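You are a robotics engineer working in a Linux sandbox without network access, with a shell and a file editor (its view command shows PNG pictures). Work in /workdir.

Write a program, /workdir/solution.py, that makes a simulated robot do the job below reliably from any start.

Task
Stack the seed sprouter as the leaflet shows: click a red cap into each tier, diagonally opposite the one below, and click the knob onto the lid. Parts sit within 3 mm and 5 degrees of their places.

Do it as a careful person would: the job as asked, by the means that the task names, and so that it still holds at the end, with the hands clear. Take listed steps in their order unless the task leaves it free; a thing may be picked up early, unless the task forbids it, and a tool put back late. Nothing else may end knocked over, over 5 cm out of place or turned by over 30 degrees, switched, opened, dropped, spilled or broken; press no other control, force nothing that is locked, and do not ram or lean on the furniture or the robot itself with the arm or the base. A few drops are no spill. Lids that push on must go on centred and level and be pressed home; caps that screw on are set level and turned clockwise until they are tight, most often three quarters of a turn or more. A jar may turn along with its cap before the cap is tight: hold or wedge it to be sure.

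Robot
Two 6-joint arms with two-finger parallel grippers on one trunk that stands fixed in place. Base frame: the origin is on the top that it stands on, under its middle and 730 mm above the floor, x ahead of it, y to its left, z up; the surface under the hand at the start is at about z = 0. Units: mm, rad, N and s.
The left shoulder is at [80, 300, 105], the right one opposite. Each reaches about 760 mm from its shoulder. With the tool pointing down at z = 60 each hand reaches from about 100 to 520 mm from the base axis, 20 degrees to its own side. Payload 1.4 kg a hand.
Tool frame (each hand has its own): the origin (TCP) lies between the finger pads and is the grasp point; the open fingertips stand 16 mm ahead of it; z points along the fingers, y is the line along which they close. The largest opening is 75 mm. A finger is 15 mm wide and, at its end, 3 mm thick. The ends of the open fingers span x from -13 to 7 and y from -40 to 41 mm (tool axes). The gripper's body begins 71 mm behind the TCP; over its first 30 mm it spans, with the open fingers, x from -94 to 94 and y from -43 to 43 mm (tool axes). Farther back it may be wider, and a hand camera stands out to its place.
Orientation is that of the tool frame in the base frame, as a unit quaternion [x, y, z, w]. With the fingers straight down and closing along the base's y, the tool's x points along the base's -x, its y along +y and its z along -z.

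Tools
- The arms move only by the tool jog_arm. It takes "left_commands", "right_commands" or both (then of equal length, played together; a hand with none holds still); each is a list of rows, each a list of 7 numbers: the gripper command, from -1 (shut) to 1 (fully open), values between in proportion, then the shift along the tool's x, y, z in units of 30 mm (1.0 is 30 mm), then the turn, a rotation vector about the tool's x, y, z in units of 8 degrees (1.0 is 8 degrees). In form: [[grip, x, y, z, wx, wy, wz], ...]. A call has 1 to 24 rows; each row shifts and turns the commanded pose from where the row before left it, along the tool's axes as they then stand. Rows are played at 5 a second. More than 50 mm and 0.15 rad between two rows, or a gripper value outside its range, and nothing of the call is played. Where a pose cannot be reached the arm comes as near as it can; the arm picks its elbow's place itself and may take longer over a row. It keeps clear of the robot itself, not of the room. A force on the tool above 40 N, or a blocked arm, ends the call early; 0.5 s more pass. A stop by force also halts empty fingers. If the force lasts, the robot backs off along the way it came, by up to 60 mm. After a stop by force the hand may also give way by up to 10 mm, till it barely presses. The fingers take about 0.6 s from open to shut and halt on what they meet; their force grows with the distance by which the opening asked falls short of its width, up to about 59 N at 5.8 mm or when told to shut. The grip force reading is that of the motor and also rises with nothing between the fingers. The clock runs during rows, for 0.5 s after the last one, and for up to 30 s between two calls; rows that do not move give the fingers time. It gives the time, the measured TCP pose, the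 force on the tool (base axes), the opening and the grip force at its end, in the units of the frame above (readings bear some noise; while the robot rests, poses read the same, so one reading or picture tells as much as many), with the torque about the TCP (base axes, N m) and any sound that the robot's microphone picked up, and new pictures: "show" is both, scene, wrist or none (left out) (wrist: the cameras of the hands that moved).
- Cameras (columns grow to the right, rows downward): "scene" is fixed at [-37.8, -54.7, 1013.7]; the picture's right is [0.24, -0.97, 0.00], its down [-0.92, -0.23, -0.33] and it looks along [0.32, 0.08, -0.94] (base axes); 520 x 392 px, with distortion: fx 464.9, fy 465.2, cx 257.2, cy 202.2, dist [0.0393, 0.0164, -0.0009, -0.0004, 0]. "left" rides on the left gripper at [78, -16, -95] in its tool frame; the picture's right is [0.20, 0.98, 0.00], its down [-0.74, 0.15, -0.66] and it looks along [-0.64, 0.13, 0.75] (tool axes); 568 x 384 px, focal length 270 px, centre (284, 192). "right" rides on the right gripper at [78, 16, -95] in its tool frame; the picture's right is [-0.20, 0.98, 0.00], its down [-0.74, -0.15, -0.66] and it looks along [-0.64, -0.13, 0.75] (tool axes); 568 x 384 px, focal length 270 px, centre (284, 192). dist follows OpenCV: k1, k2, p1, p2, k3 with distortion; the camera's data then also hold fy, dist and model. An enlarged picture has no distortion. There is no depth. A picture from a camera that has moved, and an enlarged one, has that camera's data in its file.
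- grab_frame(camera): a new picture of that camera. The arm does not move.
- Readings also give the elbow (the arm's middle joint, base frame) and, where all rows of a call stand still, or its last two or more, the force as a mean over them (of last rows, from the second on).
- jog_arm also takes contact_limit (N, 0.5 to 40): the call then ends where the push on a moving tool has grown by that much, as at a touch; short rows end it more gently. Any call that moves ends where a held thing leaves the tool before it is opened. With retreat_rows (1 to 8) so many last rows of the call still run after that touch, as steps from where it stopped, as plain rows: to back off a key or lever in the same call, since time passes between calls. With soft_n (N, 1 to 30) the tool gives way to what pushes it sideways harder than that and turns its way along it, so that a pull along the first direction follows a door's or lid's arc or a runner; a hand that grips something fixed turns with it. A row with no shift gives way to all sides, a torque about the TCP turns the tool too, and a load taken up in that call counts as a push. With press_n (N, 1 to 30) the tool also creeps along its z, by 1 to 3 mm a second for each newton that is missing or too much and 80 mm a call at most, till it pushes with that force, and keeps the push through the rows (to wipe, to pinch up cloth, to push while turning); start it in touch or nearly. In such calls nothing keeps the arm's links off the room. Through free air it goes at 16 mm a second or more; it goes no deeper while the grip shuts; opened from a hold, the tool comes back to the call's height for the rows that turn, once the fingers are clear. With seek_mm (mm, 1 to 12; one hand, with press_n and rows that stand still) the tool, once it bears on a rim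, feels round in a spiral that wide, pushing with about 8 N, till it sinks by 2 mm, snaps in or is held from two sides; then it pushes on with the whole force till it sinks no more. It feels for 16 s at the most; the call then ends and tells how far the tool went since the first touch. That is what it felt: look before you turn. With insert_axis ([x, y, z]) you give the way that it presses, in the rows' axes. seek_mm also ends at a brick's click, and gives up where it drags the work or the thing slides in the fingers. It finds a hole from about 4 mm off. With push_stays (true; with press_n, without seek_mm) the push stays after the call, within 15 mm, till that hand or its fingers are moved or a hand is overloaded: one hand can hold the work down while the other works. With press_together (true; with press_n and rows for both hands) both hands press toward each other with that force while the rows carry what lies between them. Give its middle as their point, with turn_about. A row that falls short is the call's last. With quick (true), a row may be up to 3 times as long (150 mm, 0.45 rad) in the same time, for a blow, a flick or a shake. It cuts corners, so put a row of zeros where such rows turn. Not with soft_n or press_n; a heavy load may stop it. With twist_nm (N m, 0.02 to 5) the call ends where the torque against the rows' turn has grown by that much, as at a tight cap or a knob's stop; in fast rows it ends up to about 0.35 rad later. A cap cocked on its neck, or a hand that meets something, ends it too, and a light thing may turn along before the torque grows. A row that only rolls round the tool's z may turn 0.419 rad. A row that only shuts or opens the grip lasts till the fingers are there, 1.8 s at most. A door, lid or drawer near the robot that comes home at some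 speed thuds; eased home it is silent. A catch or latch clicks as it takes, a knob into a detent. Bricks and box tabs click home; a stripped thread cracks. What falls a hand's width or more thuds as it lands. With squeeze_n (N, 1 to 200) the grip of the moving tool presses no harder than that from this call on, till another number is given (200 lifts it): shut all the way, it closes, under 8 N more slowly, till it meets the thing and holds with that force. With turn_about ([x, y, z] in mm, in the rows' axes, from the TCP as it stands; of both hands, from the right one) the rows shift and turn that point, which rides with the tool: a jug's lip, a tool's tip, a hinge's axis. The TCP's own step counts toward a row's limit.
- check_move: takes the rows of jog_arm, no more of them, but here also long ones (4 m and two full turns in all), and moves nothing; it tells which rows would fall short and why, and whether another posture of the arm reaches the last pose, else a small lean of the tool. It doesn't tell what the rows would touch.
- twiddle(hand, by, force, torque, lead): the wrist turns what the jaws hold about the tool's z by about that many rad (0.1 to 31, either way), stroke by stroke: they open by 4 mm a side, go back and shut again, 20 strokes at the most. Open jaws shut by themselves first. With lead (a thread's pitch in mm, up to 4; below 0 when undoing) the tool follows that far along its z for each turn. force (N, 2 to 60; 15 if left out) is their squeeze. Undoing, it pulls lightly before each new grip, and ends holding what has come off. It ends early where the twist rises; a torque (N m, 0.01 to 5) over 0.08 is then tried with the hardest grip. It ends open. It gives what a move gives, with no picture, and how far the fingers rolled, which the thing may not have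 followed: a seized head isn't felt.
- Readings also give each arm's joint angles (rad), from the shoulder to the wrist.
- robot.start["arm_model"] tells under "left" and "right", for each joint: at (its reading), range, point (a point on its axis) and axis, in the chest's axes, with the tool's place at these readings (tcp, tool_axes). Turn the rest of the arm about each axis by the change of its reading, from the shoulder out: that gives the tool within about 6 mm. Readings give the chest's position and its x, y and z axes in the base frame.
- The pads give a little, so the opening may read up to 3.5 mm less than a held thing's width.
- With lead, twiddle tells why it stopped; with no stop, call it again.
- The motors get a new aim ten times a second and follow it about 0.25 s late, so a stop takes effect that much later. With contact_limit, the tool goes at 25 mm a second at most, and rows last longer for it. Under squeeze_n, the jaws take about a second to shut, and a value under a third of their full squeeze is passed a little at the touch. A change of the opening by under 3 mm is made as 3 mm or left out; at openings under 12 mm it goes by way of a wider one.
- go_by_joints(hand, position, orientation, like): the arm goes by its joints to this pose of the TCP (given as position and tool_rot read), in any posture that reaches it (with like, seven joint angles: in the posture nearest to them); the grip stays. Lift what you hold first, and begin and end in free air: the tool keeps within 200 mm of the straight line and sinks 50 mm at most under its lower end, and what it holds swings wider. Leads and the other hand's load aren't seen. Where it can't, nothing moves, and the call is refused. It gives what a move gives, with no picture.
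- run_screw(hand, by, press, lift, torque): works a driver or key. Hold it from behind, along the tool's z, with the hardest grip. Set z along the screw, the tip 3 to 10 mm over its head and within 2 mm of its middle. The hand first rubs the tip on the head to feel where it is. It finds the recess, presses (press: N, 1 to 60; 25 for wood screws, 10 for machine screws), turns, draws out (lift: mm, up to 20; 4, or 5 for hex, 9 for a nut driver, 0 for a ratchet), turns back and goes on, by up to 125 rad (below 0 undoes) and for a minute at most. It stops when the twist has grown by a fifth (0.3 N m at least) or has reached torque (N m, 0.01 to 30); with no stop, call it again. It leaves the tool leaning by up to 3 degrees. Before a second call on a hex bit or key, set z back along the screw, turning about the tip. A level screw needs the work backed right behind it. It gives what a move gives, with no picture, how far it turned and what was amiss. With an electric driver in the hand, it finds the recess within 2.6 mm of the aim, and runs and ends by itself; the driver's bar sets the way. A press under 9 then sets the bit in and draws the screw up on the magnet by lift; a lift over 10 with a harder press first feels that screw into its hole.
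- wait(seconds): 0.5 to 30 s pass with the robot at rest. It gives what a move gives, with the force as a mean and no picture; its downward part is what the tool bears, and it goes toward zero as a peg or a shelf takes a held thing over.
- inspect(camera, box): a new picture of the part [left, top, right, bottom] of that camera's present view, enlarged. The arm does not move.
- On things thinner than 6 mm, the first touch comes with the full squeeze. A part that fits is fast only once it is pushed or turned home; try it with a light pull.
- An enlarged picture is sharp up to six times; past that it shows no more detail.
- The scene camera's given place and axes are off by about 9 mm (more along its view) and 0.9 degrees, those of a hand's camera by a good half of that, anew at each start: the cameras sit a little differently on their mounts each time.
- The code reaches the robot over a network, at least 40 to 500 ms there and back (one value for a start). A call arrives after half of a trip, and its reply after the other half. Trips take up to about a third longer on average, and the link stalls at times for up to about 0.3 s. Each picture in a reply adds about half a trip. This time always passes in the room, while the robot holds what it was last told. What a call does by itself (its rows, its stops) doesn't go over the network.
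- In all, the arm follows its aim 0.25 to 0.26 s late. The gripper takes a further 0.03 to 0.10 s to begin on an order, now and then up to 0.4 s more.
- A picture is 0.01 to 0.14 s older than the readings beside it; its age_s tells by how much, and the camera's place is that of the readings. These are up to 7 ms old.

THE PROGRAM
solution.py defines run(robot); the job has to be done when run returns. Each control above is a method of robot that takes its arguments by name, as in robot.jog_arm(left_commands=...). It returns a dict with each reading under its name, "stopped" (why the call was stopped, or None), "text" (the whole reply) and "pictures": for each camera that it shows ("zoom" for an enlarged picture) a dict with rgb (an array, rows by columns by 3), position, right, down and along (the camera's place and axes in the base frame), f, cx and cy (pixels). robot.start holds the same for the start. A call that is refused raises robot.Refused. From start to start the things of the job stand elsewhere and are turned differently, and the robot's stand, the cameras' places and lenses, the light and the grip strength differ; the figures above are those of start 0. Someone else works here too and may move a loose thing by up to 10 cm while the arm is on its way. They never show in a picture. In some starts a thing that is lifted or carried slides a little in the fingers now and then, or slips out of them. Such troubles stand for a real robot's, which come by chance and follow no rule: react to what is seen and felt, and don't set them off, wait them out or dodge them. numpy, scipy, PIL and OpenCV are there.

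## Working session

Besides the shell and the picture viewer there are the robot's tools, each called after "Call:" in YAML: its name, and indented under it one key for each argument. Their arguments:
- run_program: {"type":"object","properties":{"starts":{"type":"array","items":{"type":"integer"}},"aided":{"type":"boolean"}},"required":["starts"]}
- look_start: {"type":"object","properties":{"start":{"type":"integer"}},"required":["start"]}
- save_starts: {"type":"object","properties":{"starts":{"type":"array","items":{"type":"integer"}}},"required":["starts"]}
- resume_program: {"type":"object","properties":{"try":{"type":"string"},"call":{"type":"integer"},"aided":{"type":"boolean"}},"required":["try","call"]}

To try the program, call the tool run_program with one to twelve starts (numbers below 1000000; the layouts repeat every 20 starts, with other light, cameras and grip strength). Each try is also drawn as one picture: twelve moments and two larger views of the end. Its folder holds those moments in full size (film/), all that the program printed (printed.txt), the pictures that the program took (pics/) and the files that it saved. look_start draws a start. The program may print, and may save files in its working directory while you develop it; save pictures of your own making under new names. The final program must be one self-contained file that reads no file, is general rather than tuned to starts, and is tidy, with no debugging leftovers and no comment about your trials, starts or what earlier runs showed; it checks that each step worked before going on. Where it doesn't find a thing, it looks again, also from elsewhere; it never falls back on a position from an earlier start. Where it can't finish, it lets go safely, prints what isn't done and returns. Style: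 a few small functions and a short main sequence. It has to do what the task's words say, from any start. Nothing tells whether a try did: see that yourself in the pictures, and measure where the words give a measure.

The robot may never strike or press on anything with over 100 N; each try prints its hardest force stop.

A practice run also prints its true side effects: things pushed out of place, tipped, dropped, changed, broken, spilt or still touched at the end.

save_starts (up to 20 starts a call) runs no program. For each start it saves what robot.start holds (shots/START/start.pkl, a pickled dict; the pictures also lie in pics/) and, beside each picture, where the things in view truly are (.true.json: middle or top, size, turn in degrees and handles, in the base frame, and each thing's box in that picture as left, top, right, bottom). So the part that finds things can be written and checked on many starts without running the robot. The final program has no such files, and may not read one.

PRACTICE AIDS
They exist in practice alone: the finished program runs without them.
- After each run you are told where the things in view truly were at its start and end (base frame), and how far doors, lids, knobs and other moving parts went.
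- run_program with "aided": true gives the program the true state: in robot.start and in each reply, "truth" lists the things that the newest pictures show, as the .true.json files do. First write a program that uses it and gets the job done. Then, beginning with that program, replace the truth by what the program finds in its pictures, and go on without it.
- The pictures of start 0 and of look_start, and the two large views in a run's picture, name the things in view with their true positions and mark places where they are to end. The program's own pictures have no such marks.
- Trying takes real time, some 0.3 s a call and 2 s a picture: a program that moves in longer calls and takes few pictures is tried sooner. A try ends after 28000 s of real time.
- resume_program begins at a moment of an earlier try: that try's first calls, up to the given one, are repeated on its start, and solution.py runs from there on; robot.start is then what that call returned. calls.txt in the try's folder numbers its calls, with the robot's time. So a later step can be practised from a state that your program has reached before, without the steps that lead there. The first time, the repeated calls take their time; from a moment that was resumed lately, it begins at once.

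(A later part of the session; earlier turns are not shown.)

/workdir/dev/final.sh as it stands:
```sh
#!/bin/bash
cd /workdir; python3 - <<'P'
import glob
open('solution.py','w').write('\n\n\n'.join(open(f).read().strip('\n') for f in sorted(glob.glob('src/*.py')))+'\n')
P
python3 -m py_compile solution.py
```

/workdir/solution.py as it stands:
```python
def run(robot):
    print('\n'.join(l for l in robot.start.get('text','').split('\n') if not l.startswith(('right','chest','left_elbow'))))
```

```bash
cd /workdir; dev/final.sh; cmp solution.py tmp/final_044.py && echo same; cat src/a_geom.py src/b_world.py src/c_arm.py
```

```text
same
"""Stacks a seed sprouter: three tiers with a siphon cap each, the lid and its knob.

Poses are 4 x 4 matrices in mm, often in batches. A part's frame has its origin in the
middle of its underside. Everything is found and measured with the two hand cameras.
"""
from collections import namedtuple

import cv2
import numpy as np
from numpy import pi, radians
from numpy.linalg import inv, norm
from scipy import ndimage
from scipy.sparse.csgraph import dijkstra
from scipy.spatial.transform import Rotation


class Trouble(Exception):
    """A step did not work."""


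# ---------------------------------------------------------------- geometry

def move(x=0, y=0, z=0):
    shift = np.stack(np.broadcast_arrays(x, y, z), -1)
    pose = np.tile(np.eye(4), shift.shape[:-1] + (1, 1))
    pose[..., :3, 3] = shift
    return pose


def turn(axis, angle):
    i, j = {'x': (1, 2), 'y': (2, 0), 'z': (0, 1)}[axis]
    pose = np.tile(np.eye(4), np.shape(angle) + (1, 1))
    pose[..., i, i] = pose[..., j, j] = np.cos(angle)
    pose[..., j, i] = np.sin(angle)
    pose[..., i, j] = -np.sin(angle)
    return pose


def twist(step):
    """The pose for a shift and a rotation vector."""
    pose = np.eye(4)
    pose[:3, :3] = cv2.Rodrigues(np.array(step[3:], float))[0]
    pose[:3, 3] = step[:3]
    return pose


def untwist(pose):
    return np.r_[pose[:3, 3], Rotation.from_matrix(pose[:3, :3]).as_rotvec()]


def apply(pose, points):
    return np.asarray(points, float) @ np.swapaxes(pose[..., :3, :3], -1, -2) + (
        pose[..., None, :3, 3] if pose.ndim > 2 else pose[:3, 3])


def grid(*axes):
    return [a.ravel() for a in np.meshgrid(*axes, indexing='ij')]


def angles(start, stop, step):
    """A range given in degrees."""
    return radians(np.arange(start, stop, step))


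def heading(pose):
    return np.arctan2(pose[..., 1, 0], pose[..., 0, 0])


def lean(pose):
    """Angle between a pose's z and the vertical."""
    return np.arccos(np.clip(pose[..., 2, 2], -1, 1))


def levelled(pose):
    return move(*pose[:3, 3]) @ turn('z', heading(pose))


def pointing_down(yaw, tilt):
    """Tool orientation with the camera looking toward yaw; tilt swings the fingers that way."""
    return turn('z', yaw) @ turn('y', pi - np.asarray(tilt))


# ---------------------------------------------------------------- arm kinematics

SIDES = {'left': 1, 'right': -1}
SHOULDER, UPPER, FORE, BEND, NECK, HAND = (20, 0, 104.9), 264, 252.2, 0.2402, 73.9, (44, 0, 166.4)
LOW = np.array([-2.583, -1.535, 0.45, -1.535, 0.035, -2.059])
HIGH = np.array([3.019, 2.059, 3.054, 1.535, 3.106, 2.059])
STICTION = np.array([4, 7, 9, 6, 7, 7]) * 1e-3
STIFFNESS = np.array([80, 80, 80, 10, 10, 10]) * 1e3


def links(side, joints):
    """Frames of the upper arm, forearm, wrist and tool."""
    a, b, c, d, e, f = np.moveaxis(np.asarray(joints), -1, 0)
    upper = move(60, 300 * side) @ turn('z', -side * a) @ move(*SHOULDER) @ turn('y', b)
    fore = upper @ move(z=UPPER) @ turn('y', c - BEND)
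    wrist = fore @ move(z=FORE) @ turn('y', d + BEND)
    tool = wrist @ move(z=NECK) @ turn('x', side * (pi / 2 - e)) @ turn('z', -side * f) @ move(*HAND)
    return upper, fore, wrist, tool


def forward(side, joints):
    return links(side, joints)[-1]


def inverse(side, tool):
    """Joints for a tool pose; where it is out of reach, some are past their stops."""
    x, y, z = np.moveaxis(tool[..., :3, 3] - tool[..., :3, :3] @ HAND - [60, 300 * side, SHOULDER[2]], -1, 0)
    swing = np.arctan2(y, x)
    local = turn('z', -swing) @ tool
    pitch = np.arctan2(local[..., 0, 2], local[..., 2, 2]) % (2 * pi)
    sway = -np.arcsin(np.clip(local[..., 1, 2], -1, 1))
    roll = heading(turn('x', -sway) @ turn('y', -pitch) @ local)
    out, up = np.hypot(x, y) - SHOULDER[0] - NECK * np.sin(pitch), z - NECK * np.cos(pitch)
    elbow = np.arccos(np.clip((out ** 2 + up ** 2 - UPPER ** 2 - FORE ** 2) / (2 * UPPER * FORE), -1, 1))
    lift = np.arctan2(out, up) - np.arctan2(FORE * np.sin(elbow), UPPER + FORE * np.cos(elbow))
    return np.stack([-side * swing, lift, elbow + BEND, pitch - lift - elbow - BEND,
                     pi / 2 - side * sway, -side * roll], -1)


def slack(joints):
    """How far the nearest joint is from its stop."""
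    return np.minimum(joints - LOW, HIGH - joints).min(-1)


# ---------------------------------------------------------------- parts and room

HALF, CORNER, WALL, BOARD, BOARD_HALVES = 62, 18, 3, 10, (150, 120)
HEIGHT = {'base': 50, 'tier': 44, 'lid': 23, 'cap': 22, 'knob': 28}
RADIUS = {'base': 80, 'tier': 80, 'lid': 80, 'cap': 9, 'knob': 15}
NEEDED = {'base': 1, 'tier': 3, 'lid': 1, 'cap': 3, 'knob': 1}
ROUND = ('cap', 'knob')
FOOT, LID_TOP, PEG, NOZZLE, LEAFLET_WIDTH = 7, 12, 6, (28, 28), 420
NOWHERE = move(x=-2000)


class Part:
    def __init__(self, kind, pose):
        self.kind, self.pose = kind, pose
        self.known = False      # it has been measured from close by and not been disturbed since
        self.begun = False      # it has been picked up, so it is seen to before its likes

    @property
    def middle(self):
        return apply(self.pose, [0, 0, HEIGHT[self.kind] / 2])

    def distance(self, points):
        """Signed distance of points from the part's surface."""
        x, y, z = np.moveaxis(apply(inv(self.pose), points), -1, 0)
        height = HEIGHT[self.kind]
        if self.kind in ROUND:
            return prism(np.hypot(x, y) - RADIUS[self.kind], z, height)
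        side = box(np.abs(x) - HALF + CORNER, np.abs(y) - HALF + CORNER) - CORNER
        if self.kind == 'lid':
            return np.minimum(prism(side, z, LID_TOP), prism(np.hypot(x, y) - PEG, z, height))
        return np.minimum(prism(np.abs(side + WALL / 2) - WALL / 2, z, height), prism(side, z, 6))

    def balls(self):
        """Spheres (x, y, z, radius) that cover the part."""
        height = HEIGHT[self.kind]
        if self.kind in ROUND:
            return np.array([[0, 0, height / 2, RADIUS[self.kind] + 2]])
        x, y, z = grid(np.linspace(-54, 54, 5), np.linspace(-54, 54, 5), [8] if self.kind == 'lid' else [8, height - 8])
        return np.c_[x, y, z, np.full(len(x), 8)]


def like(pose, other, kind):
    """The symmetric twin of a pose that is nearest to another pose."""
    period = {'tier': pi, 'base': pi / 2, 'lid': pi / 2}[kind]
    return pose @ turn('z', period * np.round(heading(inv(pose) @ other) / period))


def box(a, b):
    return np.hypot(np.maximum(a, 0), np.maximum(b, 0)) + np.minimum(np.maximum(a, b), 0)


def prism(side, z, height):
    return box(side, np.abs(z - height / 2) - height / 2)


def shoulder_distance(points):
    """Distance from the arms' columns and the plates that they stand on."""
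    x, y, z = points[..., 0] - 60, np.abs(points[..., 1]) - 300, points[..., 2]
    return np.minimum(box(np.hypot(x, y) - 42, z - 130), box(box(np.abs(x) - 36, np.abs(y) - 100), z - 20))


def hand_balls(side, width):
    """Spheres that cover the gripper and its camera, in the tool frame."""
    slices = ((14, -3, 5, 2), (5, -12, 4, 3), (-7, -24, 3, 4), (-20, -36, 1, 6), (-33, -52, -1, 9), (-56, -82, -5, 13))
    balls = [(x, y * (width / 2 + r), z, r) for z, far, near, r in slices
             for x in np.linspace(far, near, 3 if z > 0 else 4) for y in (-1, 1)]
    balls += [(x, y, -76, 27) for x in (-70, -44, -18) for y in (-24, 24)]
    balls += [(-44, 0, -120, 33), (-44, 0, -165, 36), (30, -8 * side, -118, 14), (87, -18 * side, -106, 17)]
    return np.array(balls, float)


class World:
    """What is known of the table: parts, boards and the leaflet."""

    def __init__(self):
        self.arms, self.parts, self.stack, self.boards = [], [], [], []
        self.table = 65                      # until all is found, nothing goes lower than this
        self.leaflet = (405, -430, 230)      # foot line and both ends; at first, wherever it may stand
        self.setbacks, self.failed_grips, self.random = 0, [], np.random.default_rng(0)

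    def jitter(self, shape=None):
        """Noise from 0 to 1 at most for choices, so that what keeps going wrong is tried differently."""
        return self.random.uniform(0, np.clip(self.setbacks - 1, 0, 4) / 4, shape)

    def loose(self, kind):
        return [p for p in self.parts if p.kind == kind and p not in self.stack]

    @property
    def top(self):
        return [p for p in self.stack if p.kind not in ROUND][-1]

    def update(self, part, pose):
        """Note a measured pose; the whole stack goes along with a part of it."""
        part.known = True
        if part not in self.stack:
            part.pose = pose
            return
        change = levelled(like(pose, part.pose, part.kind)) @ inv(part.pose)
        for other in self.stack:
            other.pose = change @ other.pose

    def landing(self, eye, place):
        """Where a small thing that shows at this place lies: there, or on a big part in the line of sight."""
        for part in sorted((p for p in self.parts if p.kind not in ROUND), key=lambda p: -p.pose[2, 3]):
            point = eye + (place - eye) * (part.pose[2, 3] + 16 - eye[2]) / (place[2] - eye[2])
            if np.abs(apply(inv(part.pose), point)[:2]).max() < HALF - 6:
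                return point
        return place

    def board_distance(self, points):
        """Signed distance from the boards' outlines, seen from above."""
        sides = [np.abs(apply(inv(board), points)[..., :2]) - BOARD_HALVES for board in self.boards]
        return np.min([box(s[..., 0], s[..., 1]) for s in sides] + [np.full(points.shape[:-1], 999)], axis=0)

    def floor(self, points):
        return BOARD * (self.board_distance(points) < 0)

    def floor_distance(self, points):
        return np.minimum(points[..., 2] - self.table, box(self.board_distance(points) - 3, points[..., 2] - BOARD))

    def leaflet_distance(self, points):
        x, y, z = np.moveaxis(points, -1, 0)
        foot, right, left = self.leaflet
        return box(np.maximum(0.94 * (foot - x) + 0.34 * z, z - 270), np.maximum(right - y, y - left))

    def distance(self, points, ignore=()):
        """Distance from everything that stands on the table."""
        pole = norm(points[..., :2], axis=-1)
        found = [pole - 38, box(pole - 55, points[..., 2] - 70), self.leaflet_distance(points),
                 shoulder_distance(points)]
        return np.min(found + [p.distance(points) for p in self.parts if p not in ignore], axis=0)

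# ---------------------------------------------------------------- moving an arm

PARKED = np.array([-1.0, -0.3, 1.6, 1.3, 1.57, 0])
MARGIN = 18


class Arm:
    """One arm. Its poses and joints are the true ones, as far as its calibration knows them."""

    def __init__(self, robot, name, world):
        self.robot, self.name, self.side, self.world = robot, name, SIDES[name], world
        self.sag, self.balance, self.tips = np.zeros(6), np.ones(3, np.float32), None
        self.grip, self.held, self.hold, self.snapped = 1., None, None, False
        self.note(robot.start)
        self.aim, self.offset = self.read.copy(), np.zeros(6)
        picture = robot.start['pictures'][name]
        camera = move(*picture['position'])
        camera[:3, :3] = Rotation.from_matrix(np.c_[picture['right'], picture['down'], picture['along']]).as_matrix()
        self.mount = self.told_mount = inv(self.tool) @ camera

    def note(self, reply):
        pose = move(*reply[self.name + '_position'])
        pose[:3, :3] = Rotation.from_quat(reply[self.name + '_tool_rot']).as_matrix()
        self.reply, self.read = reply, inverse(self.side, pose)
        self.width = reply[self.name + '_width']
        self.snapped |= 'snap' in str(reply.get('heard'))

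    @property
    def joints(self):
        return self.read + self.offset

    @property
    def tool(self):
        return forward(self.side, self.joints)

    def reachable(self, tools, spare=0.05):
        return slack(inverse(self.side, tools) - self.offset) > spare

    def clearance(self, joints, width=None, ignore=(), load=None):
        """Least distances of arm, hand and load: from the things, from the floor and from the shoulders."""
        balls = hand_balls(self.side, self.width if width is None else width)
        if load is not None:
            balls = np.r_[balls, load]
        upper, fore, wrist, tool = links(self.side, joints)
        points = np.concatenate([apply(tool, balls[:, :3]), apply(wrist, [[0, 0, 0], [45, 0, NECK], [-45, 0, NECK]]),
                                 apply(fore, [[0, 0, 130], [0, 0, 190]])], -2)
        radii = np.r_[balls[:, 3], [42] * 5]
        other_arm = norm(points[..., :2] - [50, -285 * self.side], axis=-1) - 95
        things = np.minimum(self.world.distance(points, (*ignore, self.held)), other_arm) - radii
        x, y, z = np.moveaxis(apply(inv(upper), points[..., :-5, :]), -1, 0)
        own = box(np.hypot(x, y), np.abs(z - UPPER / 2) - UPPER / 2) - 50 - radii[:-5]
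        floor, shoulders = self.world.floor_distance(points) - radii, shoulder_distance(points) - radii
        return np.minimum(things.min(-1), own.min(-1)), floor.min(-1), shoulders.min(-1)

    def room(self, joints):
        """Clearance of the arm as it is now, with what it carries."""
        load = None
        if self.held:
            load = self.held.balls()
            load[:, :3] = apply(self.hold, load[:, :3])
        return np.min(self.clearance(joints, load=load), axis=0)

    def route(self, goal):
        """Waypoints to the goal: the shortest free way through a random roadmap."""
        ends = np.array([self.joints, goal])
        end_room, end_places = self.room(ends), forward(self.side, ends)[:, :3, 3]

        def free(a, b):
            path = np.linspace(a, b, int(np.abs(b - a).max() / 0.04) + 2)
            away = norm(forward(self.side, path)[:, None, :3, 3] - end_places, axis=-1)
            return (self.room(path) > np.minimum(MARGIN, (end_room - 1 + 0.1 * away).min(1))).all()

        if free(*ends):
            return [goal]
        for spread in (0.2, 0.35, 0.55):
            nodes = ends[0] + self.world.random.uniform(-0.1, 1.1, (400, 1)).clip(0, 1) * (goal - ends[0])
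            nodes += self.world.random.normal(0, spread, nodes.shape) * [0.7, 1, 1, 1, 0.6, 0.6]
            nodes = nodes[slack(nodes - self.offset) > 0.08]
            nodes = np.r_[ends, nodes[self.room(nodes) > MARGIN + 5][:70]]
            places = np.c_[forward(self.side, nodes)[:, :3, 3] * [1, 1, 1.5], nodes * 120]
            cost, checked = norm(places[:, None] - places, axis=-1) + 40, set()
            for _ in range(400):
                before = dijkstra(cost, indices=1, return_predecessors=True)[1]
                path = [0]
                while path[-1] >= 0 and path[-1] != 1:
                    path.append(before[path[-1]])
                if path[-1] < 0:
                    break
                for a, b in zip(path, path[1:]):
                    if (a, b) not in checked and not free(nodes[a], nodes[b]):
                        cost[a, b] = cost[b, a] = 0
                        break
                    checked.add((a, b))
                else:
                    return nodes[path[1:]]
        raise Trouble('no free way for the %s arm' % self.name)

    def jog(self, rows, **options):
        for i in range(0, len(rows), 24):
            self.note(self.robot.jog_arm(**{self.name + '_commands': rows[i:i + 24]}, **options))
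            if self.reply['stopped']:
                return False
        return True

    def rest(self, count):
        return [[self.grip, 0, 0, 0, 0, 0, 0]] * count

    def rows(self, aims, step=26):
        """Rows of jog_arm that lead from the present aim through these ones, straight in the joints."""
        rows = []
        for aim in aims:
            tools = forward(self.side, np.linspace(self.aim, aim, 12))
            length = norm(np.diff(tools[:, :3, 3], axis=0), axis=1).max() * 11
            count = int(max(length / step, np.abs(aim - self.aim).sum() / 0.14)) + 1
            tools = forward(self.side, np.linspace(self.aim, aim, count + 1))
            rows += [[self.grip, *(untwist(d) / np.repeat([30, radians(8)], 3)).tolist()]
                     for d in inv(tools[:-1]) @ tools[1:]]
            rows += self.rest(1)
            self.aim = aim
        return rows

    def order(self, aim):
        """Give the motors an absolute aim close by; false if the robot refuses it."""
        aim = np.clip(aim, LOW + 0.004, HIGH - 0.004)
        pose = forward(self.side, aim)
        try:
            self.note(self.robot.go_by_joints(
                hand=self.name, position=pose[:3, 3].tolist(), like=np.insert(aim, 2, 0).tolist(),
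                orientation=Rotation.from_matrix(pose[:3, :3]).as_quat().tolist()))
        except self.robot.Refused:
            return False
        self.aim = aim
        return True

    def send(self, aim):
        if not self.order(aim):
            self.jog(self.rows([aim]))
        if self.reply['stopped']:
            raise Trouble('the %s arm stopped: %s' % (self.name, self.reply['stopped']))

    def regain(self, back=0):
        """After a stop or a shortfall, set the aim where the arm is; failing that, a little way back."""
        self.aim = self.read + self.sag
        for share in (0, 0.05, 0.15):
            if self.order(self.aim + share * back):
                break

    def travel(self, goal):
        """Go through free air to these joints; the other arm first makes way."""
        for other in self.world.arms:
            if other is not self and goal is not PARKED and np.abs(other.joints - PARKED).max() > 0.15:
                other.travel(PARKED)
        start, aims = self.read, [joints - self.offset + self.sag for joints in self.route(goal)]
        if not self.jog(self.rows(aims) + self.rest(2)) or np.abs(goal - self.joints).max() > 0.08:
            why = self.reply['stopped'] or 'it fell short'
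            self.regain(start - self.read)
            raise Trouble('the %s arm stopped on its way: %s' % (self.name, why))

    def go(self, tool):
        self.travel(inverse(self.side, tool))

    def step(self, tool, learn=0.4):
        """One step to a near pose, aiming beyond it by as much as the joints stick."""
        goal = inverse(self.side, tool)
        if not self.reachable(tool, -0.12):
            raise Trouble('a pose is out of reach')
        self.send(goal - self.offset + self.sag + STICTION * np.tanh((goal - self.joints) / 1.5e-3))
        self.sag = np.clip(self.sag + learn * np.clip(goal - self.joints, -0.01, 0.01), -0.03, 0.03)
        return self.tool[:3, 3] - tool[:3, 3]

    def settle(self, tool, within=0.6):
        """Correct the pose step by step; the longer it takes, the more error is put up with."""
        for i in range(14):
            if norm(self.step(tool)) < max(within, 0.3 * (i - 2)):
                return
        raise Trouble('the %s hand does not get to its place' % self.name)

    def line(self, tool, pitch=14, learn=0.3):
        """Go straight to a pose."""
        start = self.tool
        change = untwist(inv(start) @ tool)
        count = int(max(norm(change[:3]) / pitch, norm(change[3:]) / 0.12)) + 1
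        for i in range(1, count + 1):
            self.step(start @ twist(change * i / count), learn)

    def bearing(self, tool, force):
        """The aim at which the hand stays at a pose and pushes its part straight down: the joints are springs."""
        joints = inverse(self.side, tool)
        levers = (forward(self.side, joints + 1e-4 * np.eye(6)) @ self.hold - tool @ self.hold)[:, 2, 3] / 1e-4
        return np.clip(joints - self.offset + self.sag - force * levers / STIFFNESS, LOW + 0.004, HIGH - 0.004)

    def open(self, width=75, **options):
        self.grip = float(np.clip(width / 37.5 - 1, -1, 1))
        self.jog(self.rest(2), **options)
```

```bash
cd /workdir; cat src/f_look.py src/g_plan.py src/h_find.py
```

```text
# ---------------------------------------------------------------- looking

def photograph(arm, points=None, margin=12):
    """A picture of the whole view, or enlarged to show these points."""
    low, size = np.zeros(2), FRAME
    if points is not None:
        seen = apply(inv(arm.tool @ arm.mount), points)
        pixels = FRAME / 2 + FOCAL * seen[:, :2] / seen[:, 2:]
        span = np.ptp(pixels, axis=0) + 2 * margin * FOCAL / seen[:, 2].mean()
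        size = FRAME * np.clip((span / FRAME).max(), 0.2, 1)
        low = np.clip((pixels.min(0) + pixels.max(0) - size) / 2, 0, FRAME - size)
    reply = arm.robot.inspect(camera=arm.name, box=np.r_[low, low + size].astype(int).tolist())
    return View(arm, reply['pictures']['zoom'])


def corners(part):
    return apply(part.pose, np.concatenate(SOLIDS[part.kind]))


def viewpoints(arm, part, distances):
    """Joints from which the camera has a free and steep view of a part, and the directions toward it."""
    yaw, tilt, sway, distance = grid(angles(0, 360, 15), angles(-30, 41, 10), radians([-15, 0, 15]), distances)
    tools = pointing_down(yaw, tilt) @ turn('x', sway)
    ray = arm.mount[:3, :3] @ [0, -0.35 if part.kind in ROUND else -0.25, 1]
    rays = tools[:, :3, :3] @ (ray / norm(ray))
    tools[:, :3, 3] = part.middle - rays * distance[:, None] - tools[:, :3, :3] @ arm.mount[:3, 3]
    seen = apply(inv(tools @ arm.mount), corners(part)[::4])
    framed = (np.abs(seen[..., :2] / seen[..., 2:]) < FRAME / 2 / FOCAL).all((1, 2))
    good = arm.reachable(tools, 0.08) & (rays[:, 2] < -0.6) & framed
    joints, rays, distance = inverse(arm.side, tools[good]), rays[good], distance[good]
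    sight = part.middle - rays[:, None] * (np.linspace(0.25, 1, 12) * distance[:, None])[..., None]
    good = (arm.room(joints) > MARGIN + 4) & (arm.world.distance(sight, (part, arm.held)).min(1) > 8)
    return joints[good], rays[good]


def arrives(arm, joints):
    """Go to a viewpoint; one that turns out to be out of reach is left out."""
    try:
        arm.travel(joints)
        return True
    except Trouble:
        return False


def overview(arm):
    """Pictures from high up, as the arm swings out and back over its half of the table."""
    arm.grip = -1.
    for swings, shape in (((-0.9, -0.45, -0.05, 0.35, 0.75, 1.15), (-0.25, 1.82, 1.38, 1.95, -1.8)),
                          ((0.45, -0.05, -0.55, -1.05), (0, 1.6, 1.38, 1.15, 1.8))):
        for swing in swings:
            if arrives(arm, np.r_[swing, shape] - arm.world.jitter(6) * [0.4, 0, 0, 0, 0, shape[-1]]):
                yield photograph(arm)


def study(arm, parts):
    """Sightings of big parts from very different postures, and of the arm's own fingertips."""
    sights, used = [], []
    for part in parts:
        joints = viewpoints(arm, part, (200, 240, 290))[0]
        for _ in range(4 if len(joints) else 0):
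            changes = joints[:, None] - np.array(used[-6:] or [arm.joints])
            novelty = norm(changes * [1, 1, 1, 1, 1.5, 0.5], axis=-1).min(1)
            used.append(joints[novelty.argmax()])
            if arrives(arm, used[-1]):
                view = photograph(arm, corners(part), 20)
                pose, share = fit(view, part, inv(view.camera) @ part.pose, 12)
                sights += [(view, pose, part)] * bool(share > 0.6)
    return sights


def know_own_hand(arm, views):
    """Set the white balance, roughly by the grey fingers and then by the table, and note where their tips show."""
    grey = np.median([np.median(view.raw[view.hand()], 0) for view in views], 0)
    arm.balance = np.float32(grey.mean() / grey) ** 0.7
    for _ in range(2):
        gain = TABLE_GREEN / np.median(np.concatenate([view.raw[view.colour('table')] for view in views]), 0)
        arm.balance = np.float32(gain / gain.mean())
    arm.open(TIP_WIDTH)
    tips = []
    for swing in (0.1, 0.35, 0.6):
        arm.travel(np.array([swing, -0.1, 1.8, 1.38, 1.3, 0.9]))
        tips.append(fingertips(photograph(arm, apply(arm.tool, TIPS), 22)))
    arm.tips = np.median(tips, 0)


def survey(world):
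    """Find everything and calibrate both arms on the big parts."""
    arms, views, world.parts = world.arms, [], []
    for arm in arms:
        own = list(overview(arm))
        know_own_hand(arm, own)
        views += own
    sights = gather(world, views)
    calibrate(arms, sights, world.loose('base'))
    flat = [p for p in world.parts if lean(p.pose) < radians(3)]
    calibrate(arms, sights, flat)
    map_table(world, views)
    for arm in arms:
        arm.grip = -1.
        sights += study(arm, sorted(flat, key=lambda p: norm(p.pose[:2, 3] - [60, 300 * arm.side]))[:3])
        calibrate(arms, sights, flat)
    map_table(world, views)
    for kind in ROUND:
        world.parts += [Part(kind, move(*place[:2], 5)) for _, place in find_small(world, views, kind)[:NEEDED[kind]]]
    for kind, count in NEEDED.items():
        world.parts += [Part(kind, NOWHERE) for _ in range(count - len(world.loose(kind)))]
    return True


# ---------------------------------------------------------------- choosing grips

THICKNESS = {'tier': WALL, 'lid': 2 * PEG, 'cap': 18, 'knob': 30}
GRIP_Z = {'tier': 26, 'lid': LID_TOP + 6.5, 'cap': 13, 'knob': 20}
PAD, WIDE, NARROW, HOVER = 12, 24, 10, 35
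Move = namedtuple('Move', 'score arm start grip width target rough', defaults=[-9] + [None] * 5 + [False])


def upright(pose):
    return lean(pose) < radians(12)


def spins(count):
    return turn('z', np.arange(count) * 2 * pi / count)


def slant(tools):
    return pi - lean(tools)


def lowest(kind, poses):
    return apply(poses, np.concatenate(SOLIDS[kind]))[..., 2].min(-1)


def grips(kind, pose):
    """Tool poses, in a part's frame, in which the fingers can hold it."""
    if kind == 'tier':
        wall, flip, tilt = grid(np.arange(4) * pi / 2, (0, pi), angles(-40, 41, 5))
        found = turn('z', wall) @ move(y=HALF - WALL / 2) @ pointing_down(flip, tilt)
    else:
        found = pointing_down(*grid(angles(0, 360, 15 if kind == 'lid' else 180), angles(-180, 180, 4)))
    return move(z=GRIP_Z[kind]) @ found[slant(pose @ found) < radians(51)] @ move(z=-PAD)


def rough_grips(part, depth):
    """Grips from any side, for a small part in a tight place; it turns as the fingers shut."""
    yaw, tilt, sway = grid(angles(0, 360, 10), angles(-30, 31, 10), angles(-24, 25, 8))
    return inv(part.pose) @ move(*part.middle) @ pointing_down(yaw, tilt) @ turn('x', sway) @ move(z=depth - PAD)


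def rate(arm, tools, width, ignore=(), flattest=radians(51)):
    """How well the arm can work at these tool poses and above them: up to 1, under 0 not at all."""
    joints = inverse(arm.side, np.stack([tools, move(z=HOVER) @ tools]))
    score = np.minimum((slack(joints - arm.offset).min(0) - 0.03) / 0.15, 1) - 2 * (slant(tools) > flattest)
    good = score > 0
    things, floor, shoulders = arm.clearance(joints[:, good], width, ignore)
    score[good] = np.min([score[good], things.min(0) / 7, floor[0] / 3 + 0.5, (shoulders.min(0) / 45) ** 2], axis=0)
    return score


def in_sight(arm, part, tools):
    """Whether the camera sees a part from above these tool poses."""
    eyes = (move(z=HOVER) @ tools @ arm.mount)[:, None, :3, 3]
    sight = part.middle + (eyes - part.middle) * np.linspace(0.1, 0.9, 17)[:, None]
    return arm.world.distance(sight, [part]).min(1) > 5


def failures(world, tools):
    """How often work at about these tool poses has gone wrong."""
    return sum(np.abs((tools - other)[..., :3, :] / [0.35, 0.35, 0.35, 15]).max((-1, -2)) < 1
               for other in world.failed_grips)


def best_move(arm, part, targets, merits, rough=False):
    """The best grip, and target, for taking a part to one of these poses."""
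    kind, best = part.kind, Move()
    starts = part.pose @ spins(24 if kind in ROUND and abs(part.pose[2, 2]) > 0.95 and not rough else 1)
    choices = rough_grips(part, 2 - 4.5 * arm.world.jitter()) if rough else grips(kind, part.pose)
    thickness = 1.2 * HEIGHT[kind] if rough else THICKNESS[kind]
    raised = move(z=max(arm.world.floor(part.middle) - lowest(kind, part.pose), 0))     # it cannot lie in the floor
    for gap, handicap in ((WIDE, 0), (NARROW, 0.35)):
        first = rate(arm, raised @ starts[:, None] @ choices, thickness + gap, [part] * (kind != 'tier'))
        usable = np.argsort(-first.max(0))[:min((first.max(0) > 0).sum(), 40 if rough else 400)]
        if len(usable) and len(targets) and best.score < 0.7 - handicap:
            found, start = choices[usable], starts[first.argmax(0)[usable]]
            tools = targets[:, None] @ found
            scores = np.minimum(rate(arm, tools, thickness + NARROW, [part]), first.max(0)[usable])
            scores = np.where(scores > 0, scores + merits[:, None] - 1 - handicap - 0.4 * rough, -9)
            scores -= 0.2 * (slant(tools) + slant(start @ found)) + 0.6 * arm.world.jitter(scores.shape)
            scores -= 0.6 * (failures(arm.world, start @ found) + failures(arm.world, tools) / 2)
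            scores -= 0.6 * (kind in ROUND) * ~in_sight(arm, part, start @ found)
            i, j = np.unravel_index(scores.argmax(), scores.shape)
            if scores[i, j] > best.score:
                best = Move(scores[i, j], arm, start[j], found[j], thickness + gap, targets[i], rough)
    return best


def reach(arm, places):
    return norm(places[..., :2] - [60, 300 * arm.side], axis=-1)


def spots(arms, part, count=12):
    """Flat and free places for a part that these arms reach, and how good they are."""
    world, size = arms[0].world, RADIUS[part.kind]
    places = np.stack(grid(np.arange(110, 470, 15), np.arange(-520, 480, 15), [0.]), -1)
    places[:, 2], edge = world.floor(places), world.board_distance(places)
    flat = np.maximum(-edge - 0.6 * size, edge - size - 3) / 25
    free = (world.distance(places + [0, 0, 11], [part]) - size - 3) / (15 if size > 20 else 50)
    handy = [np.minimum(reach(arm, places) - 130, 600 - reach(arm, places)) / 120 for arm in arms]
    merit = np.min([flat, free, *handy], axis=0).clip(None, 1) - norm(places - part.middle, axis=1) / 3000
    rank, chosen = merit.copy(), []
    while len(chosen) < count and rank.max() > 0:
        chosen.append(rank.argmax())
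        rank[norm(places - places[chosen[-1]], axis=1) < 45] = 0
    return places[chosen], merit[chosen]


def resting(arm, part, leans, next_arm, next_grips, next_scores, rough=False):
    """The best way to set a part down at one of these leans, so that next_arm can go on with one of next_grips."""
    places, merits = spots([arm, next_arm], part)
    if not len(places) or not len(next_grips):
        return Move()
    tilts = turn('y', radians([90 * round(leans[0] / 90), *leans]))
    tilts[:, 2, 3] = -lowest(part.kind, tilts)
    targets = move(*places.T)[:, None, None] @ spins(18)[:, None] @ tilts
    onward = rate(next_arm, targets[:, :, :1] @ next_grips, THICKNESS[part.kind] + WIDE, [part])
    onward = np.minimum(merits[:, None], np.minimum(onward, next_scores).max(-1))
    merits = onward[..., None] - radians(np.subtract(leans, leans[0]))
    return best_move(arm, part, targets[onward > 0, 1:].reshape(-1, 4, 4), merits[onward > 0].ravel(), rough)


def plan(arms, part, goals):
    """A part's next move, and whether it is the last: onto the stack, else to where it stands handier."""
    kind, near = part.kind, [arm for arm in arms if reach(arm, part.middle) < 680]
    merit = {arm: min(((480 if kind in ROUND else 620) - reach(arm, goals[0, :3, 3])) / 100, 1) for arm in arms}
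    merit = {arm: value - min(max(merit.values()) - 1, 0) for arm, value in merit.items()}

    def best(moves):
        return max([Move(), *moves], key=lambda m: m.score)

    def last_grips(arm):
        found = grips(kind, np.eye(4))
        scores = np.minimum(rate(arm, goals[:, None] @ found, THICKNESS[kind] + NARROW, [part]).max(0), merit[arm])
        return arm, found[scores > 0], scores[scores > 0]

    def handing(leans):
        return best(resting(arm, part, leans, *last_grips(builder)) for arm in near for builder in arms)

    ready = kind not in ROUND or upright(part.pose)
    if ready:
        first = best(best_move(arm, part, goals, np.full(len(goals), merit[arm])) for arm in near if merit[arm] > 0)
        second = first if first.score > 0.4 else handing((0,))
    else:
        first = handing((5, 12, 19))
        steep = move(z=GRIP_Z[kind]) @ pointing_down([0, pi], radians([60, -46])) @ move(z=-PAD)
        second = first if first.score > -0.2 else best(
            resting(arm, part, (90, 100, 108), arm, steep, 1, rough) for arm in near for rough in (False, True))
    if first.score > max(second.score - (0.4 if ready else 1), -3):
        return first, ready
    if second.arm is None:      # it is hemmed in: take it out as it lies
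        lying = 90 * round(lean(part.pose) / radians(90))
        second = best(resting(arm, part, (lying,), arm, grips(kind, turn('y', radians(lying))), 1, rough)
                      for arm in near for rough in {False, kind in ROUND})
    return second, False


# ---------------------------------------------------------------- keeping track of the parts

def measure(arm, part, guesses, reach):
    """The pose of a part that shows from here near one of these poses, the likeliest first; or None."""
    view = photograph(arm, apply(guesses[0], np.concatenate(SOLIDS[part.kind])), reach + 12)
    least = 0.55 if part.kind != 'tier' else 0.2 if arm.held and arm.held.kind == 'cap' else 0.4
    best = None
    for guess in guesses:
        pose, share = fit(view, part, inv(view.camera) @ guess, reach)
        if share > least and (part.kind != 'cap' or part is arm.held or open_end(view, pose) >= 0):
            best, least = view.camera @ pose, share + 0.1
        if least > 0.85:
            break
    return best


def confirm(arm, part):
    """Measure a part from where the hand is."""
    small = part.kind in ROUND
    shifts = np.r_[[[0, 0, 0]], ring(9, 0)[::6]] if small else np.zeros((1, 3))
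    pose = measure(arm, part, move(*shifts.T) @ part.pose, 4 if small else 8)
    if pose is None:
        part.known = False
        raise Trouble('the %s is not where it was' % part.kind)
    arm.world.update(part, pose)


def visit(arm, part, distances, count, liking=lambda: np.zeros(3)):
    """Take the camera to up to count viewpoints of a part, each from another side."""
    earlier = []
    for _ in range(count):
        joints, rays = viewpoints(arm, part, distances)
        if not len(joints):
            return
        cost = np.abs(joints - arm.joints).sum(1) + sum(40 * np.maximum(rays @ ray - 0.8, 0) for ray in earlier)
        best = (cost - 15 * np.minimum(np.abs(rays @ liking()), 0.65) + 8 * arm.world.jitter(len(cost))).argmin()
        arm.grip = -1.
        earlier.append(rays[best])
        if arrives(arm, joints[best]):
            yield len(earlier)


def unclaimed(view, part, place):
    """Whether no other known part accounts for something that shows at this place."""
    eye = view.camera[:3, 3]
    ray = (place - eye) / norm(place - eye)
    others = [p for p in view.arm.world.parts if p is not part and p.kind == part.kind and (p.known or p.kind in ROUND)]
    if part.kind in ROUND:
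        return all(norm(np.cross(p.middle - eye, ray)) > (12 if p.known else 5) for p in others)
    return all(norm((p.pose[:3, 3] - place) * [1, 1, 4]) > 80 for p in others)


def examine_round(arm, part, distances):
    """Find out how a cap or the knob lies, from two sides or more."""
    kind, costs, axis, sure = part.kind, 0, np.zeros(3), part.kind == 'knob'
    for number in visit(arm, part, distances, 5, lambda: axis * (not sure)):
        view = photograph(arm, corners(part), 25)
        patches = blobs(view, kind, RADIUS[kind], 3 * RADIUS[kind], part.middle[2])
        patches = sorted((p for p in patches if unclaimed(view, part, p[0])), key=lambda p: norm(p[0] - part.middle))
        cost, poses = match_axes(view, kind, *patches[0]) if patches else ([1], None)
        if np.min(cost) > 0.06:
            if number > 1 and not axis.any():
                break
            continue
        pose, share = fit_outline(view, inv(view.camera) @ poses[(costs + cost).argmin()], kind, 2)
        end, placed = open_end(view, pose) if kind == 'cap' and share > 0.75 else 0, view.camera @ pose
        costs, sure = costs + cost + (end * AXES[:, :3, 2] @ placed[:3, 2] < 0), sure or end != 0
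        part.pose = axial(placed @ move(z=HEIGHT[kind]) @ turn('y', pi) if end < 0 else placed)
        if sure and share > 0.75 and abs(axis @ placed[:3, 2]) > 0.95:
            return part.pose
        axis = placed[:3, 2]
    return None


def examine(world, part):
    """Measure a part from close by, with the nearer arm if it can."""
    distances = (150, 180, 220) if part.kind in ROUND else (170, 220, 260, 310)
    for arm in sorted(world.arms, key=lambda arm: reach(arm, part.middle) + 400 * world.jitter()):
        if len(viewpoints(arm, part, distances)[0]):
            poses = [examine_round(arm, part, distances)] if part.kind in ROUND else (
                measure(arm, part, [part.pose], 12) for _ in visit(arm, part, distances, 2))
            pose = next((pose for pose in poses if pose is not None), None)
            if pose is not None:
                world.update(part, pose)
            break
    return part.known


def candidates(view, part):
    """Rough poses of what could be the part in a picture."""
    world = view.arm.world
    if part.kind in ROUND:
        places = [world.landing(view.camera[:3, 3], place) for place in spot_small(view, part.kind)]
        return [move(*place) @ move(z=-HEIGHT[part.kind] / 2) for place in places if unclaimed(view, part, place)]
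    if part in world.stack:
        levels = [part.pose[2, 3]]
    else:
        levels = [BOARD] + [world.top.pose[2, 3] + HEIGHT[world.top.kind] for _ in world.stack[:1]]
    finder = find_tiers if part.kind == 'tier' else find_yellow
    poses = [view.camera @ pose for level in levels for kind, pose, _ in finder(view, level) if kind == part.kind]
    return [pose for pose in poses if unclaimed(view, part, pose[:3, 3])]


def searching(world, part):
    """Wide pictures: first of where the part was, then of the whole table."""
    spot = Part('cap', move(*part.pose[:3, 3]))
    arms = sorted(world.arms, key=lambda arm: reach(arm, spot.middle))
    for _ in visit(arms[0], spot, (300, 350), 3):
        yield photograph(arms[0])
    for arm in arms:
        yield from overview(arm)


def locate(world, part):
    """Measure a part where it was last seen; if it is not there, search for it."""
    if examine(world, part):
        return
    last, tried = part.pose, []
    for view in searching(world, part):
        for pose in candidates(view, part):
            if sum(norm(pose[:3, 3] - place) < 15 for place in tried) < 2:
                tried.append(pose[:3, 3])
                world.update(part, pose)
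                part.known = False
                if examine(world, part):
                    return
    world.update(part, last)
    part.known = False
    raise Trouble('a %s is not to be found' % part.kind)
```

```bash
cd /workdir; ls runs | tail -20; cat runs/044_start118/printed.txt | cut -c1-200 | head -50; ls runs/044_start118 runs/045* runs/046*; cat dev/main.py; cat dev/dbg.py; cat dev/mk.sh
```

```text
039_start115
040_start100
040_start108
041_start100
042_start100
043_start100
044_start110
044_start111
044_start112
044_start113
044_start114
044_start116
044_start117
044_start118
044_start119
044_start120
044_start127
044_start128
045_start118
046_start116
Setback: the right arm stopped: stopped (right hand): the held thing left the tool; the commanded pose is now the measured one
Setback: the tier has shifted in the fingers
Setback: the right hand does not get to its place
Setback: the right hand does not get to its place
Setback: the right hand does not get to its place
Setback: the right hand does not get to its place
Setback: the right hand does not get to its place
Setback: the right hand does not get to its place
Setback: the right hand does not get to its place
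Setback: the right hand does not get to its place
Setback: the right hand does not get to its place
Setback: the right hand does not get to its place
Setback: the right hand does not get to its place
Setback: the right hand does not get to its place
Setback: the tier is not where it was
Setback: the right arm stopped on its way: stopped in row 11 (right hand): the held thing left the tool; the commanded pose is now the measured one
Setback: the cap is not where it was
Setback: a cap is not to be found
Setback: a cap is not to be found
Setback: a cap is not to be found
Setback: a cap is not to be found
Setback: a cap is not to be found
Setback: a cap is not to be found
Setback: a cap is not to be found
Setback: a cap is not to be found
Setback: a cap is not to be found
Setback: a cap is not to be found
Setback: a cap is not to be found
Setback: a cap is not to be found
Setback: a cap is not to be found
Setback: a cap is not to be found
Setback: a cap is not to be found
Setback: a cap is not to be found
Setback: a cap is not to be found
Setback: a cap is not to be found
Setback: a cap is not to be found
Setback: a cap is not to be found
Setback: a cap is not to be found
Setback: a cap is not to be found
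Setback: a cap is not to be found
Not done, still to be stacked: cap, lid, knob
runs/044_start118:
calls.txt
film
film.png
pics
printed.txt
solution.py

runs/045_start118:
calls.txt
film
film.png
pics
printed.txt
solution.py

runs/046_start116:
calls.txt
film
film.png
printed.txt
solution.py
import builtins,traceback
_out=open('out.txt','w',buffering=1)
def print(*a,**k):
    builtins.print(*a,**k,file=_out)
    if a and a[0]=='Setback:' if a and isinstance(a[0],str) else 0:
        if not isinstance(a[1],Trouble): builtins.print('CRASH',traceback.format_exc(),file=_out)
def report(robot):
    t=robot.grab_frame(camera='scene').get('truth')
    if not t: return
    B=[x for x in t if x['name']=='sprouter base']
    if not B: return
    b=np.array(B[0]['centre'])
    print('END',' '.join('%s(%d,%d,%d;%d/%d)'%(NAMES[x['name']][0],*(x['centre']-b*[1,1,0]),(x['yaw']-B[0]['yaw']+1)%360-1,x['tilt']) for x in sorted(t,key=lambda x:x['centre'][2]) if x['name'] in NAMES))
def run(robot):
    robot,world,arms=begin(robot,STATE)
    t0=time.process_time()
    try:
        if not STATE:
            if not persist(world,survey,tries=3): raise Trouble('survey')
            dump_state('sv.pkl',robot,world,arms)
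        if not world.stack:
            if not persist(world,take_stock,tries=4): raise Trouble('stock')
            dump_state('s0.pkl',robot,world,arms)
        for kind in ORDER[len(world.stack):UPTO+1]:
            print('=====',kind,len(world.stack))
            if not persist(world,add,len(world.stack)): persist(world,withdraw,tries=5);raise Trouble(kind)
            dump_state('s%d.pkl'%(len(world.stack)-1),robot,world,arms)
        persist(world,withdraw,tries=5)
        print('DONE calls',robot.calls,'cpu %.0f'%(time.process_time()-t0));builtins.print('DONE')
    except Trouble as e: print('GAVE UP',e);builtins.print('GAVE UP',len(world.stack),e)
    except Exception as e: print('CRASH',traceback.format_exc());builtins.print('CRASH',e)
    finally:
        dump_state('end.pkl',robot,world,arms);save();report(robot)

import pickle,time
LOG=[];TAG=['']
_photograph=photograph
def photograph(arm,points=None,margin=12):
    return _photograph(arm,points,margin)
class Spy:
    def __init__(s,robot): s.robot=robot;s.start=robot.start;s.Refused=robot.Refused;s.calls=0;s.arms={};s.truth=robot.start.get('truth');s.last=robot.start
    def __getattr__(s,n):
        def f(**k):
            s.calls+=1
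            try: r=getattr(s.robot,n)(**k)
            except s.Refused as e: print('  [call',s.calls,n,'REFUSED',e,']');raise
            if r.get('truth'): s.truth=r['truth']
            if 'time' in r: s.last=r
            if n=='inspect' and k['camera'] in s.arms:
                a=s.arms[k['camera']]
                LOG.append(dict(tag=sys._getframe(3).f_code.co_name+TAG[0],arm=a.name,read=a.read.copy(),width=a.width,pic=r['pictures']['zoom'],truth=r.get('truth'),call=s.calls,
                    offset=a.offset.copy(),mount=a.mount.copy(),balance=a.balance,tips=a.tips,parts=[(p.kind,p.pose.copy()) for p in a.world.parts],held=a.held and (a.held.kind,a.hold.copy())))
            extra=[l for l in r.get('text','').split('\n') if l and not l.startswith(('time','left','right','chest'))]
            if extra and n not in('inspect','grab_frame') and extra!=['heard: snap']: print('  [call',s.calls,n,'says:',' | '.join(extra)[:120],']')
            return r
        return f
import sys
def save(): pickle.dump(LOG,open('log.pkl','wb'))
NAMES={'sprouter base':'base','sprouting tier':'tier','sprouter lid':'lid','siphon cap':'cap','sprouter knob':'knob'}
def truth_of(robot,part):
    c=[t for t in (robot.truth or []) if NAMES.get(t['name'])==part.kind]
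    return min(c,key=lambda t:norm(part.middle-t['centre'])) if c else None
def dump_state(name,robot,world,arms):
    pickle.dump(dict(calls=robot.calls,parts=[dict(p.__dict__) for p in world.parts],stack=[world.parts.index(p) for p in world.stack],world={k:v for k,v in world.__dict__.items() if k not in('parts','arms','stack')},
      arms=[{k:(world.parts.index(v) if k=='held' and v else v) for k,v in a.__dict__.items() if k not in('robot','world','reply')} for a in arms]),open(name,'wb'))
    print('state',name,'at call',robot.calls)
def load_state(name,robot,world,arms):
    S=pickle.load(open(name,'rb'));world.__dict__.update(S['world']);robot.calls=S['calls']
    for d in S['parts']:
        p=Part(d['kind'],d['pose']);p.__dict__.update(d);world.parts.append(p)
    world.stack=[world.parts[i] for i in S.get('stack',[])]
    for a,d in zip(arms,S['arms']):
        a.snapped=False;a.__dict__.update(d)
        if a.held is not None: a.held=world.parts[a.held]
def begin(robot,state=None):
    np.set_printoptions(precision=1,suppress=True,linewidth=200)
    robot=Spy(robot);world=World();arms=[Arm(robot,n,world) if not state else Arm.__new__(Arm) for n in SIDES]
    if state:
        load_state(state,robot,world,arms)
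        for a in arms: a.robot,a.world=robot,world;a.note(robot.start) if a.name+'_position' in robot.start else None
    robot.arms={a.name:a for a in arms};world.arms=arms
    return robot,world,arms
def tr(robot,kind,near):
    c=[t for t in (robot.truth or []) if NAMES.get(t['name'])==kind]
    if not c: return None
    t=min(c,key=lambda t:norm(np.array(near)-t['centre']));return t['centre'],t['yaw'],t['tilt'],t['foot_top_z']
def u6(T): return untwist(T)*np.repeat([1,57.3],3)
_measure=measure
def measure(arm,part,guesses,reach):
    global fit
    f=fit;keep=[]
    def fit(view,*a,**k):
        r=f(view,*a,**k);keep.append((r[1],r[0],view));return r
    try: P=_measure(arm,part,guesses,reach)
    finally: fit=f
    b=max(keep,key=lambda k:k[0]);guess=guesses[0];who=sys._getframe(1).f_code.co_name.replace('<genexpr>','look')
    LOG[-1]['fit']=(part.kind,b[1] if P is None else inv(b[2].camera)@P);LOG[-1]['tag']=who+' '+part.kind;LOG[-1]['guesses']=inv(b[2].camera)@np.array(guesses)
    print(f'  [{arm.robot.calls} #{len(LOG)-1}]',who,part.kind,'share',*['%.2f'%k[0] for k in keep[:6]],None if P is None else np.r_[P[:3,3]-guess[:3,3],u6(inv(guess)@P)[3:]],'w %.1f'%arm.width)
    return P
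def say(m,last,part):
    print('PLAN',part.kind,m.arm.name,'%.2f'%m.score,'last' if last else 'lean %.0f'%np.degrees(lean(m.target)),'rough' if m.rough else '','w',m.width,'from',part.middle,'to',m.target[:3,3],'tilts %.0f %.0f'%tuple(-np.degrees(np.arcsin([(m.start@m.grip)[2,0],(m.target@m.grip)[2,0]]))))

def _wrap(name,show):
    f=globals()[name]
    def g(*a,**k):
        r=f(*a,**k);show(r,*a,**k);return r
    globals()[name]=g
_wrap('plan',lambda r,arms,part,goals: say(*r,part) if r[0].arm else print('PLAN none',part.kind,part.middle))
_wrap('lower',lambda r,arm,tool,*a: print(f'  [{arm.robot.calls}] lower {arm.held.kind} rest %.1f'%r,(arm.tool[:3,3]-tool[:3,3])[:2],tr(arm.robot,arm.held.kind,(arm.tool@arm.hold)[:3,3])))
_wrap('examine',lambda r,world,part: print(f'  [{world.arms[0].robot.calls} #{len(LOG)-1}] examine',part.kind,r,part.middle,'lean %.0f yaw %.0f'%tuple(np.degrees([lean(part.pose),heading(part.pose)])),tr(world.arms[0].robot,part.kind,part.middle)))
_wrap('rub',lambda r,arm,d: print(f'  [{arm.robot.calls}] rub',r,(arm.tool-arm.robot.pushed[1])[:3,3],tr(arm.robot,arm.held.kind,(arm.tool@arm.hold)[:3,3]),tr(arm.robot,arm.world.top.kind,arm.world.top.middle)))
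_bearing=Arm.bearing
def bearing(s,tool,force):
    a=_bearing(s,tool,force);s.robot.pushed=(force,tool,slack(a));return a
Arm.bearing=bearing
_send=Arm.send
def send(s,aim):
    n=s.snapped;_send(s,aim)
    if s.snapped>n and 'pushed' in s.robot.__dict__:
        force,tool,sl=s.robot.pushed;print('    snap at',force,'F',np.array(s.reply[s.name+'_ft_force']),'moved',(s.tool-tool)[:3,3],'slack %.2f'%sl)
Arm.send=send
def stack_truth(arm,label,tool):
    t=arm.robot.robot.grab_frame(camera='scene').get('truth') or [];arm.robot.calls+=1
    m=arm.world.top.middle;r=m[:2]-[60,300*arm.side]
    print('   DRIFT',label,arm.name,'r %.2f %.2f'%tuple(r/norm(r)),'tool %.1f %.1f %.1f'%tuple((arm.tool@HOLD[0]-tool@HOLD[0])[:3,3]),' '.join('%d:%d,%d/%d'%(x['foot_top_z'][0],*x['centre'][:2],x['tilt']) for x in sorted(t,key=lambda x:x['centre'][2]) if NAMES.get(x['name']) in('base','tier','lid') and norm(x['centre'][:2]-m[:2])<50))
HOLD=[None];PRE=[None]
if DRIFT:
    _click=click
    def click(arm):
        HOLD[0],PRE[0]=arm.hold,arm.tool;stack_truth(arm,'pre',PRE[0]);_click(arm);stack_truth(arm,'back',PRE[0])
    _straighten=straighten
    def straighten(arm):
        st=arm.step;n=[0];PRE[0]=arm.tool
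        def step(t,*a,**k):
            r=st(t,*a,**k);n[0]+=1
            print('      want',(t-PRE[0])[:3,3],'err',r,'F',np.array(arm.reply[arm.name+'_ft_force']))
            if n[0]%2==0: stack_truth(arm,'swing',PRE[0])
            return r
        arm.step=step
        try: _straighten(arm)
        finally: del arm.step
    _release=release
    def release(arm):
        _release(arm)
        if PRE[0] is not None: stack_truth(arm,'free',PRE[0]);PRE[0]=None
#!/bin/bash
cd /workdir; cat src/*.py "$1" dev/dbg.py "${@:2}" > solution.py; python3 -m py_compile solution.py
```

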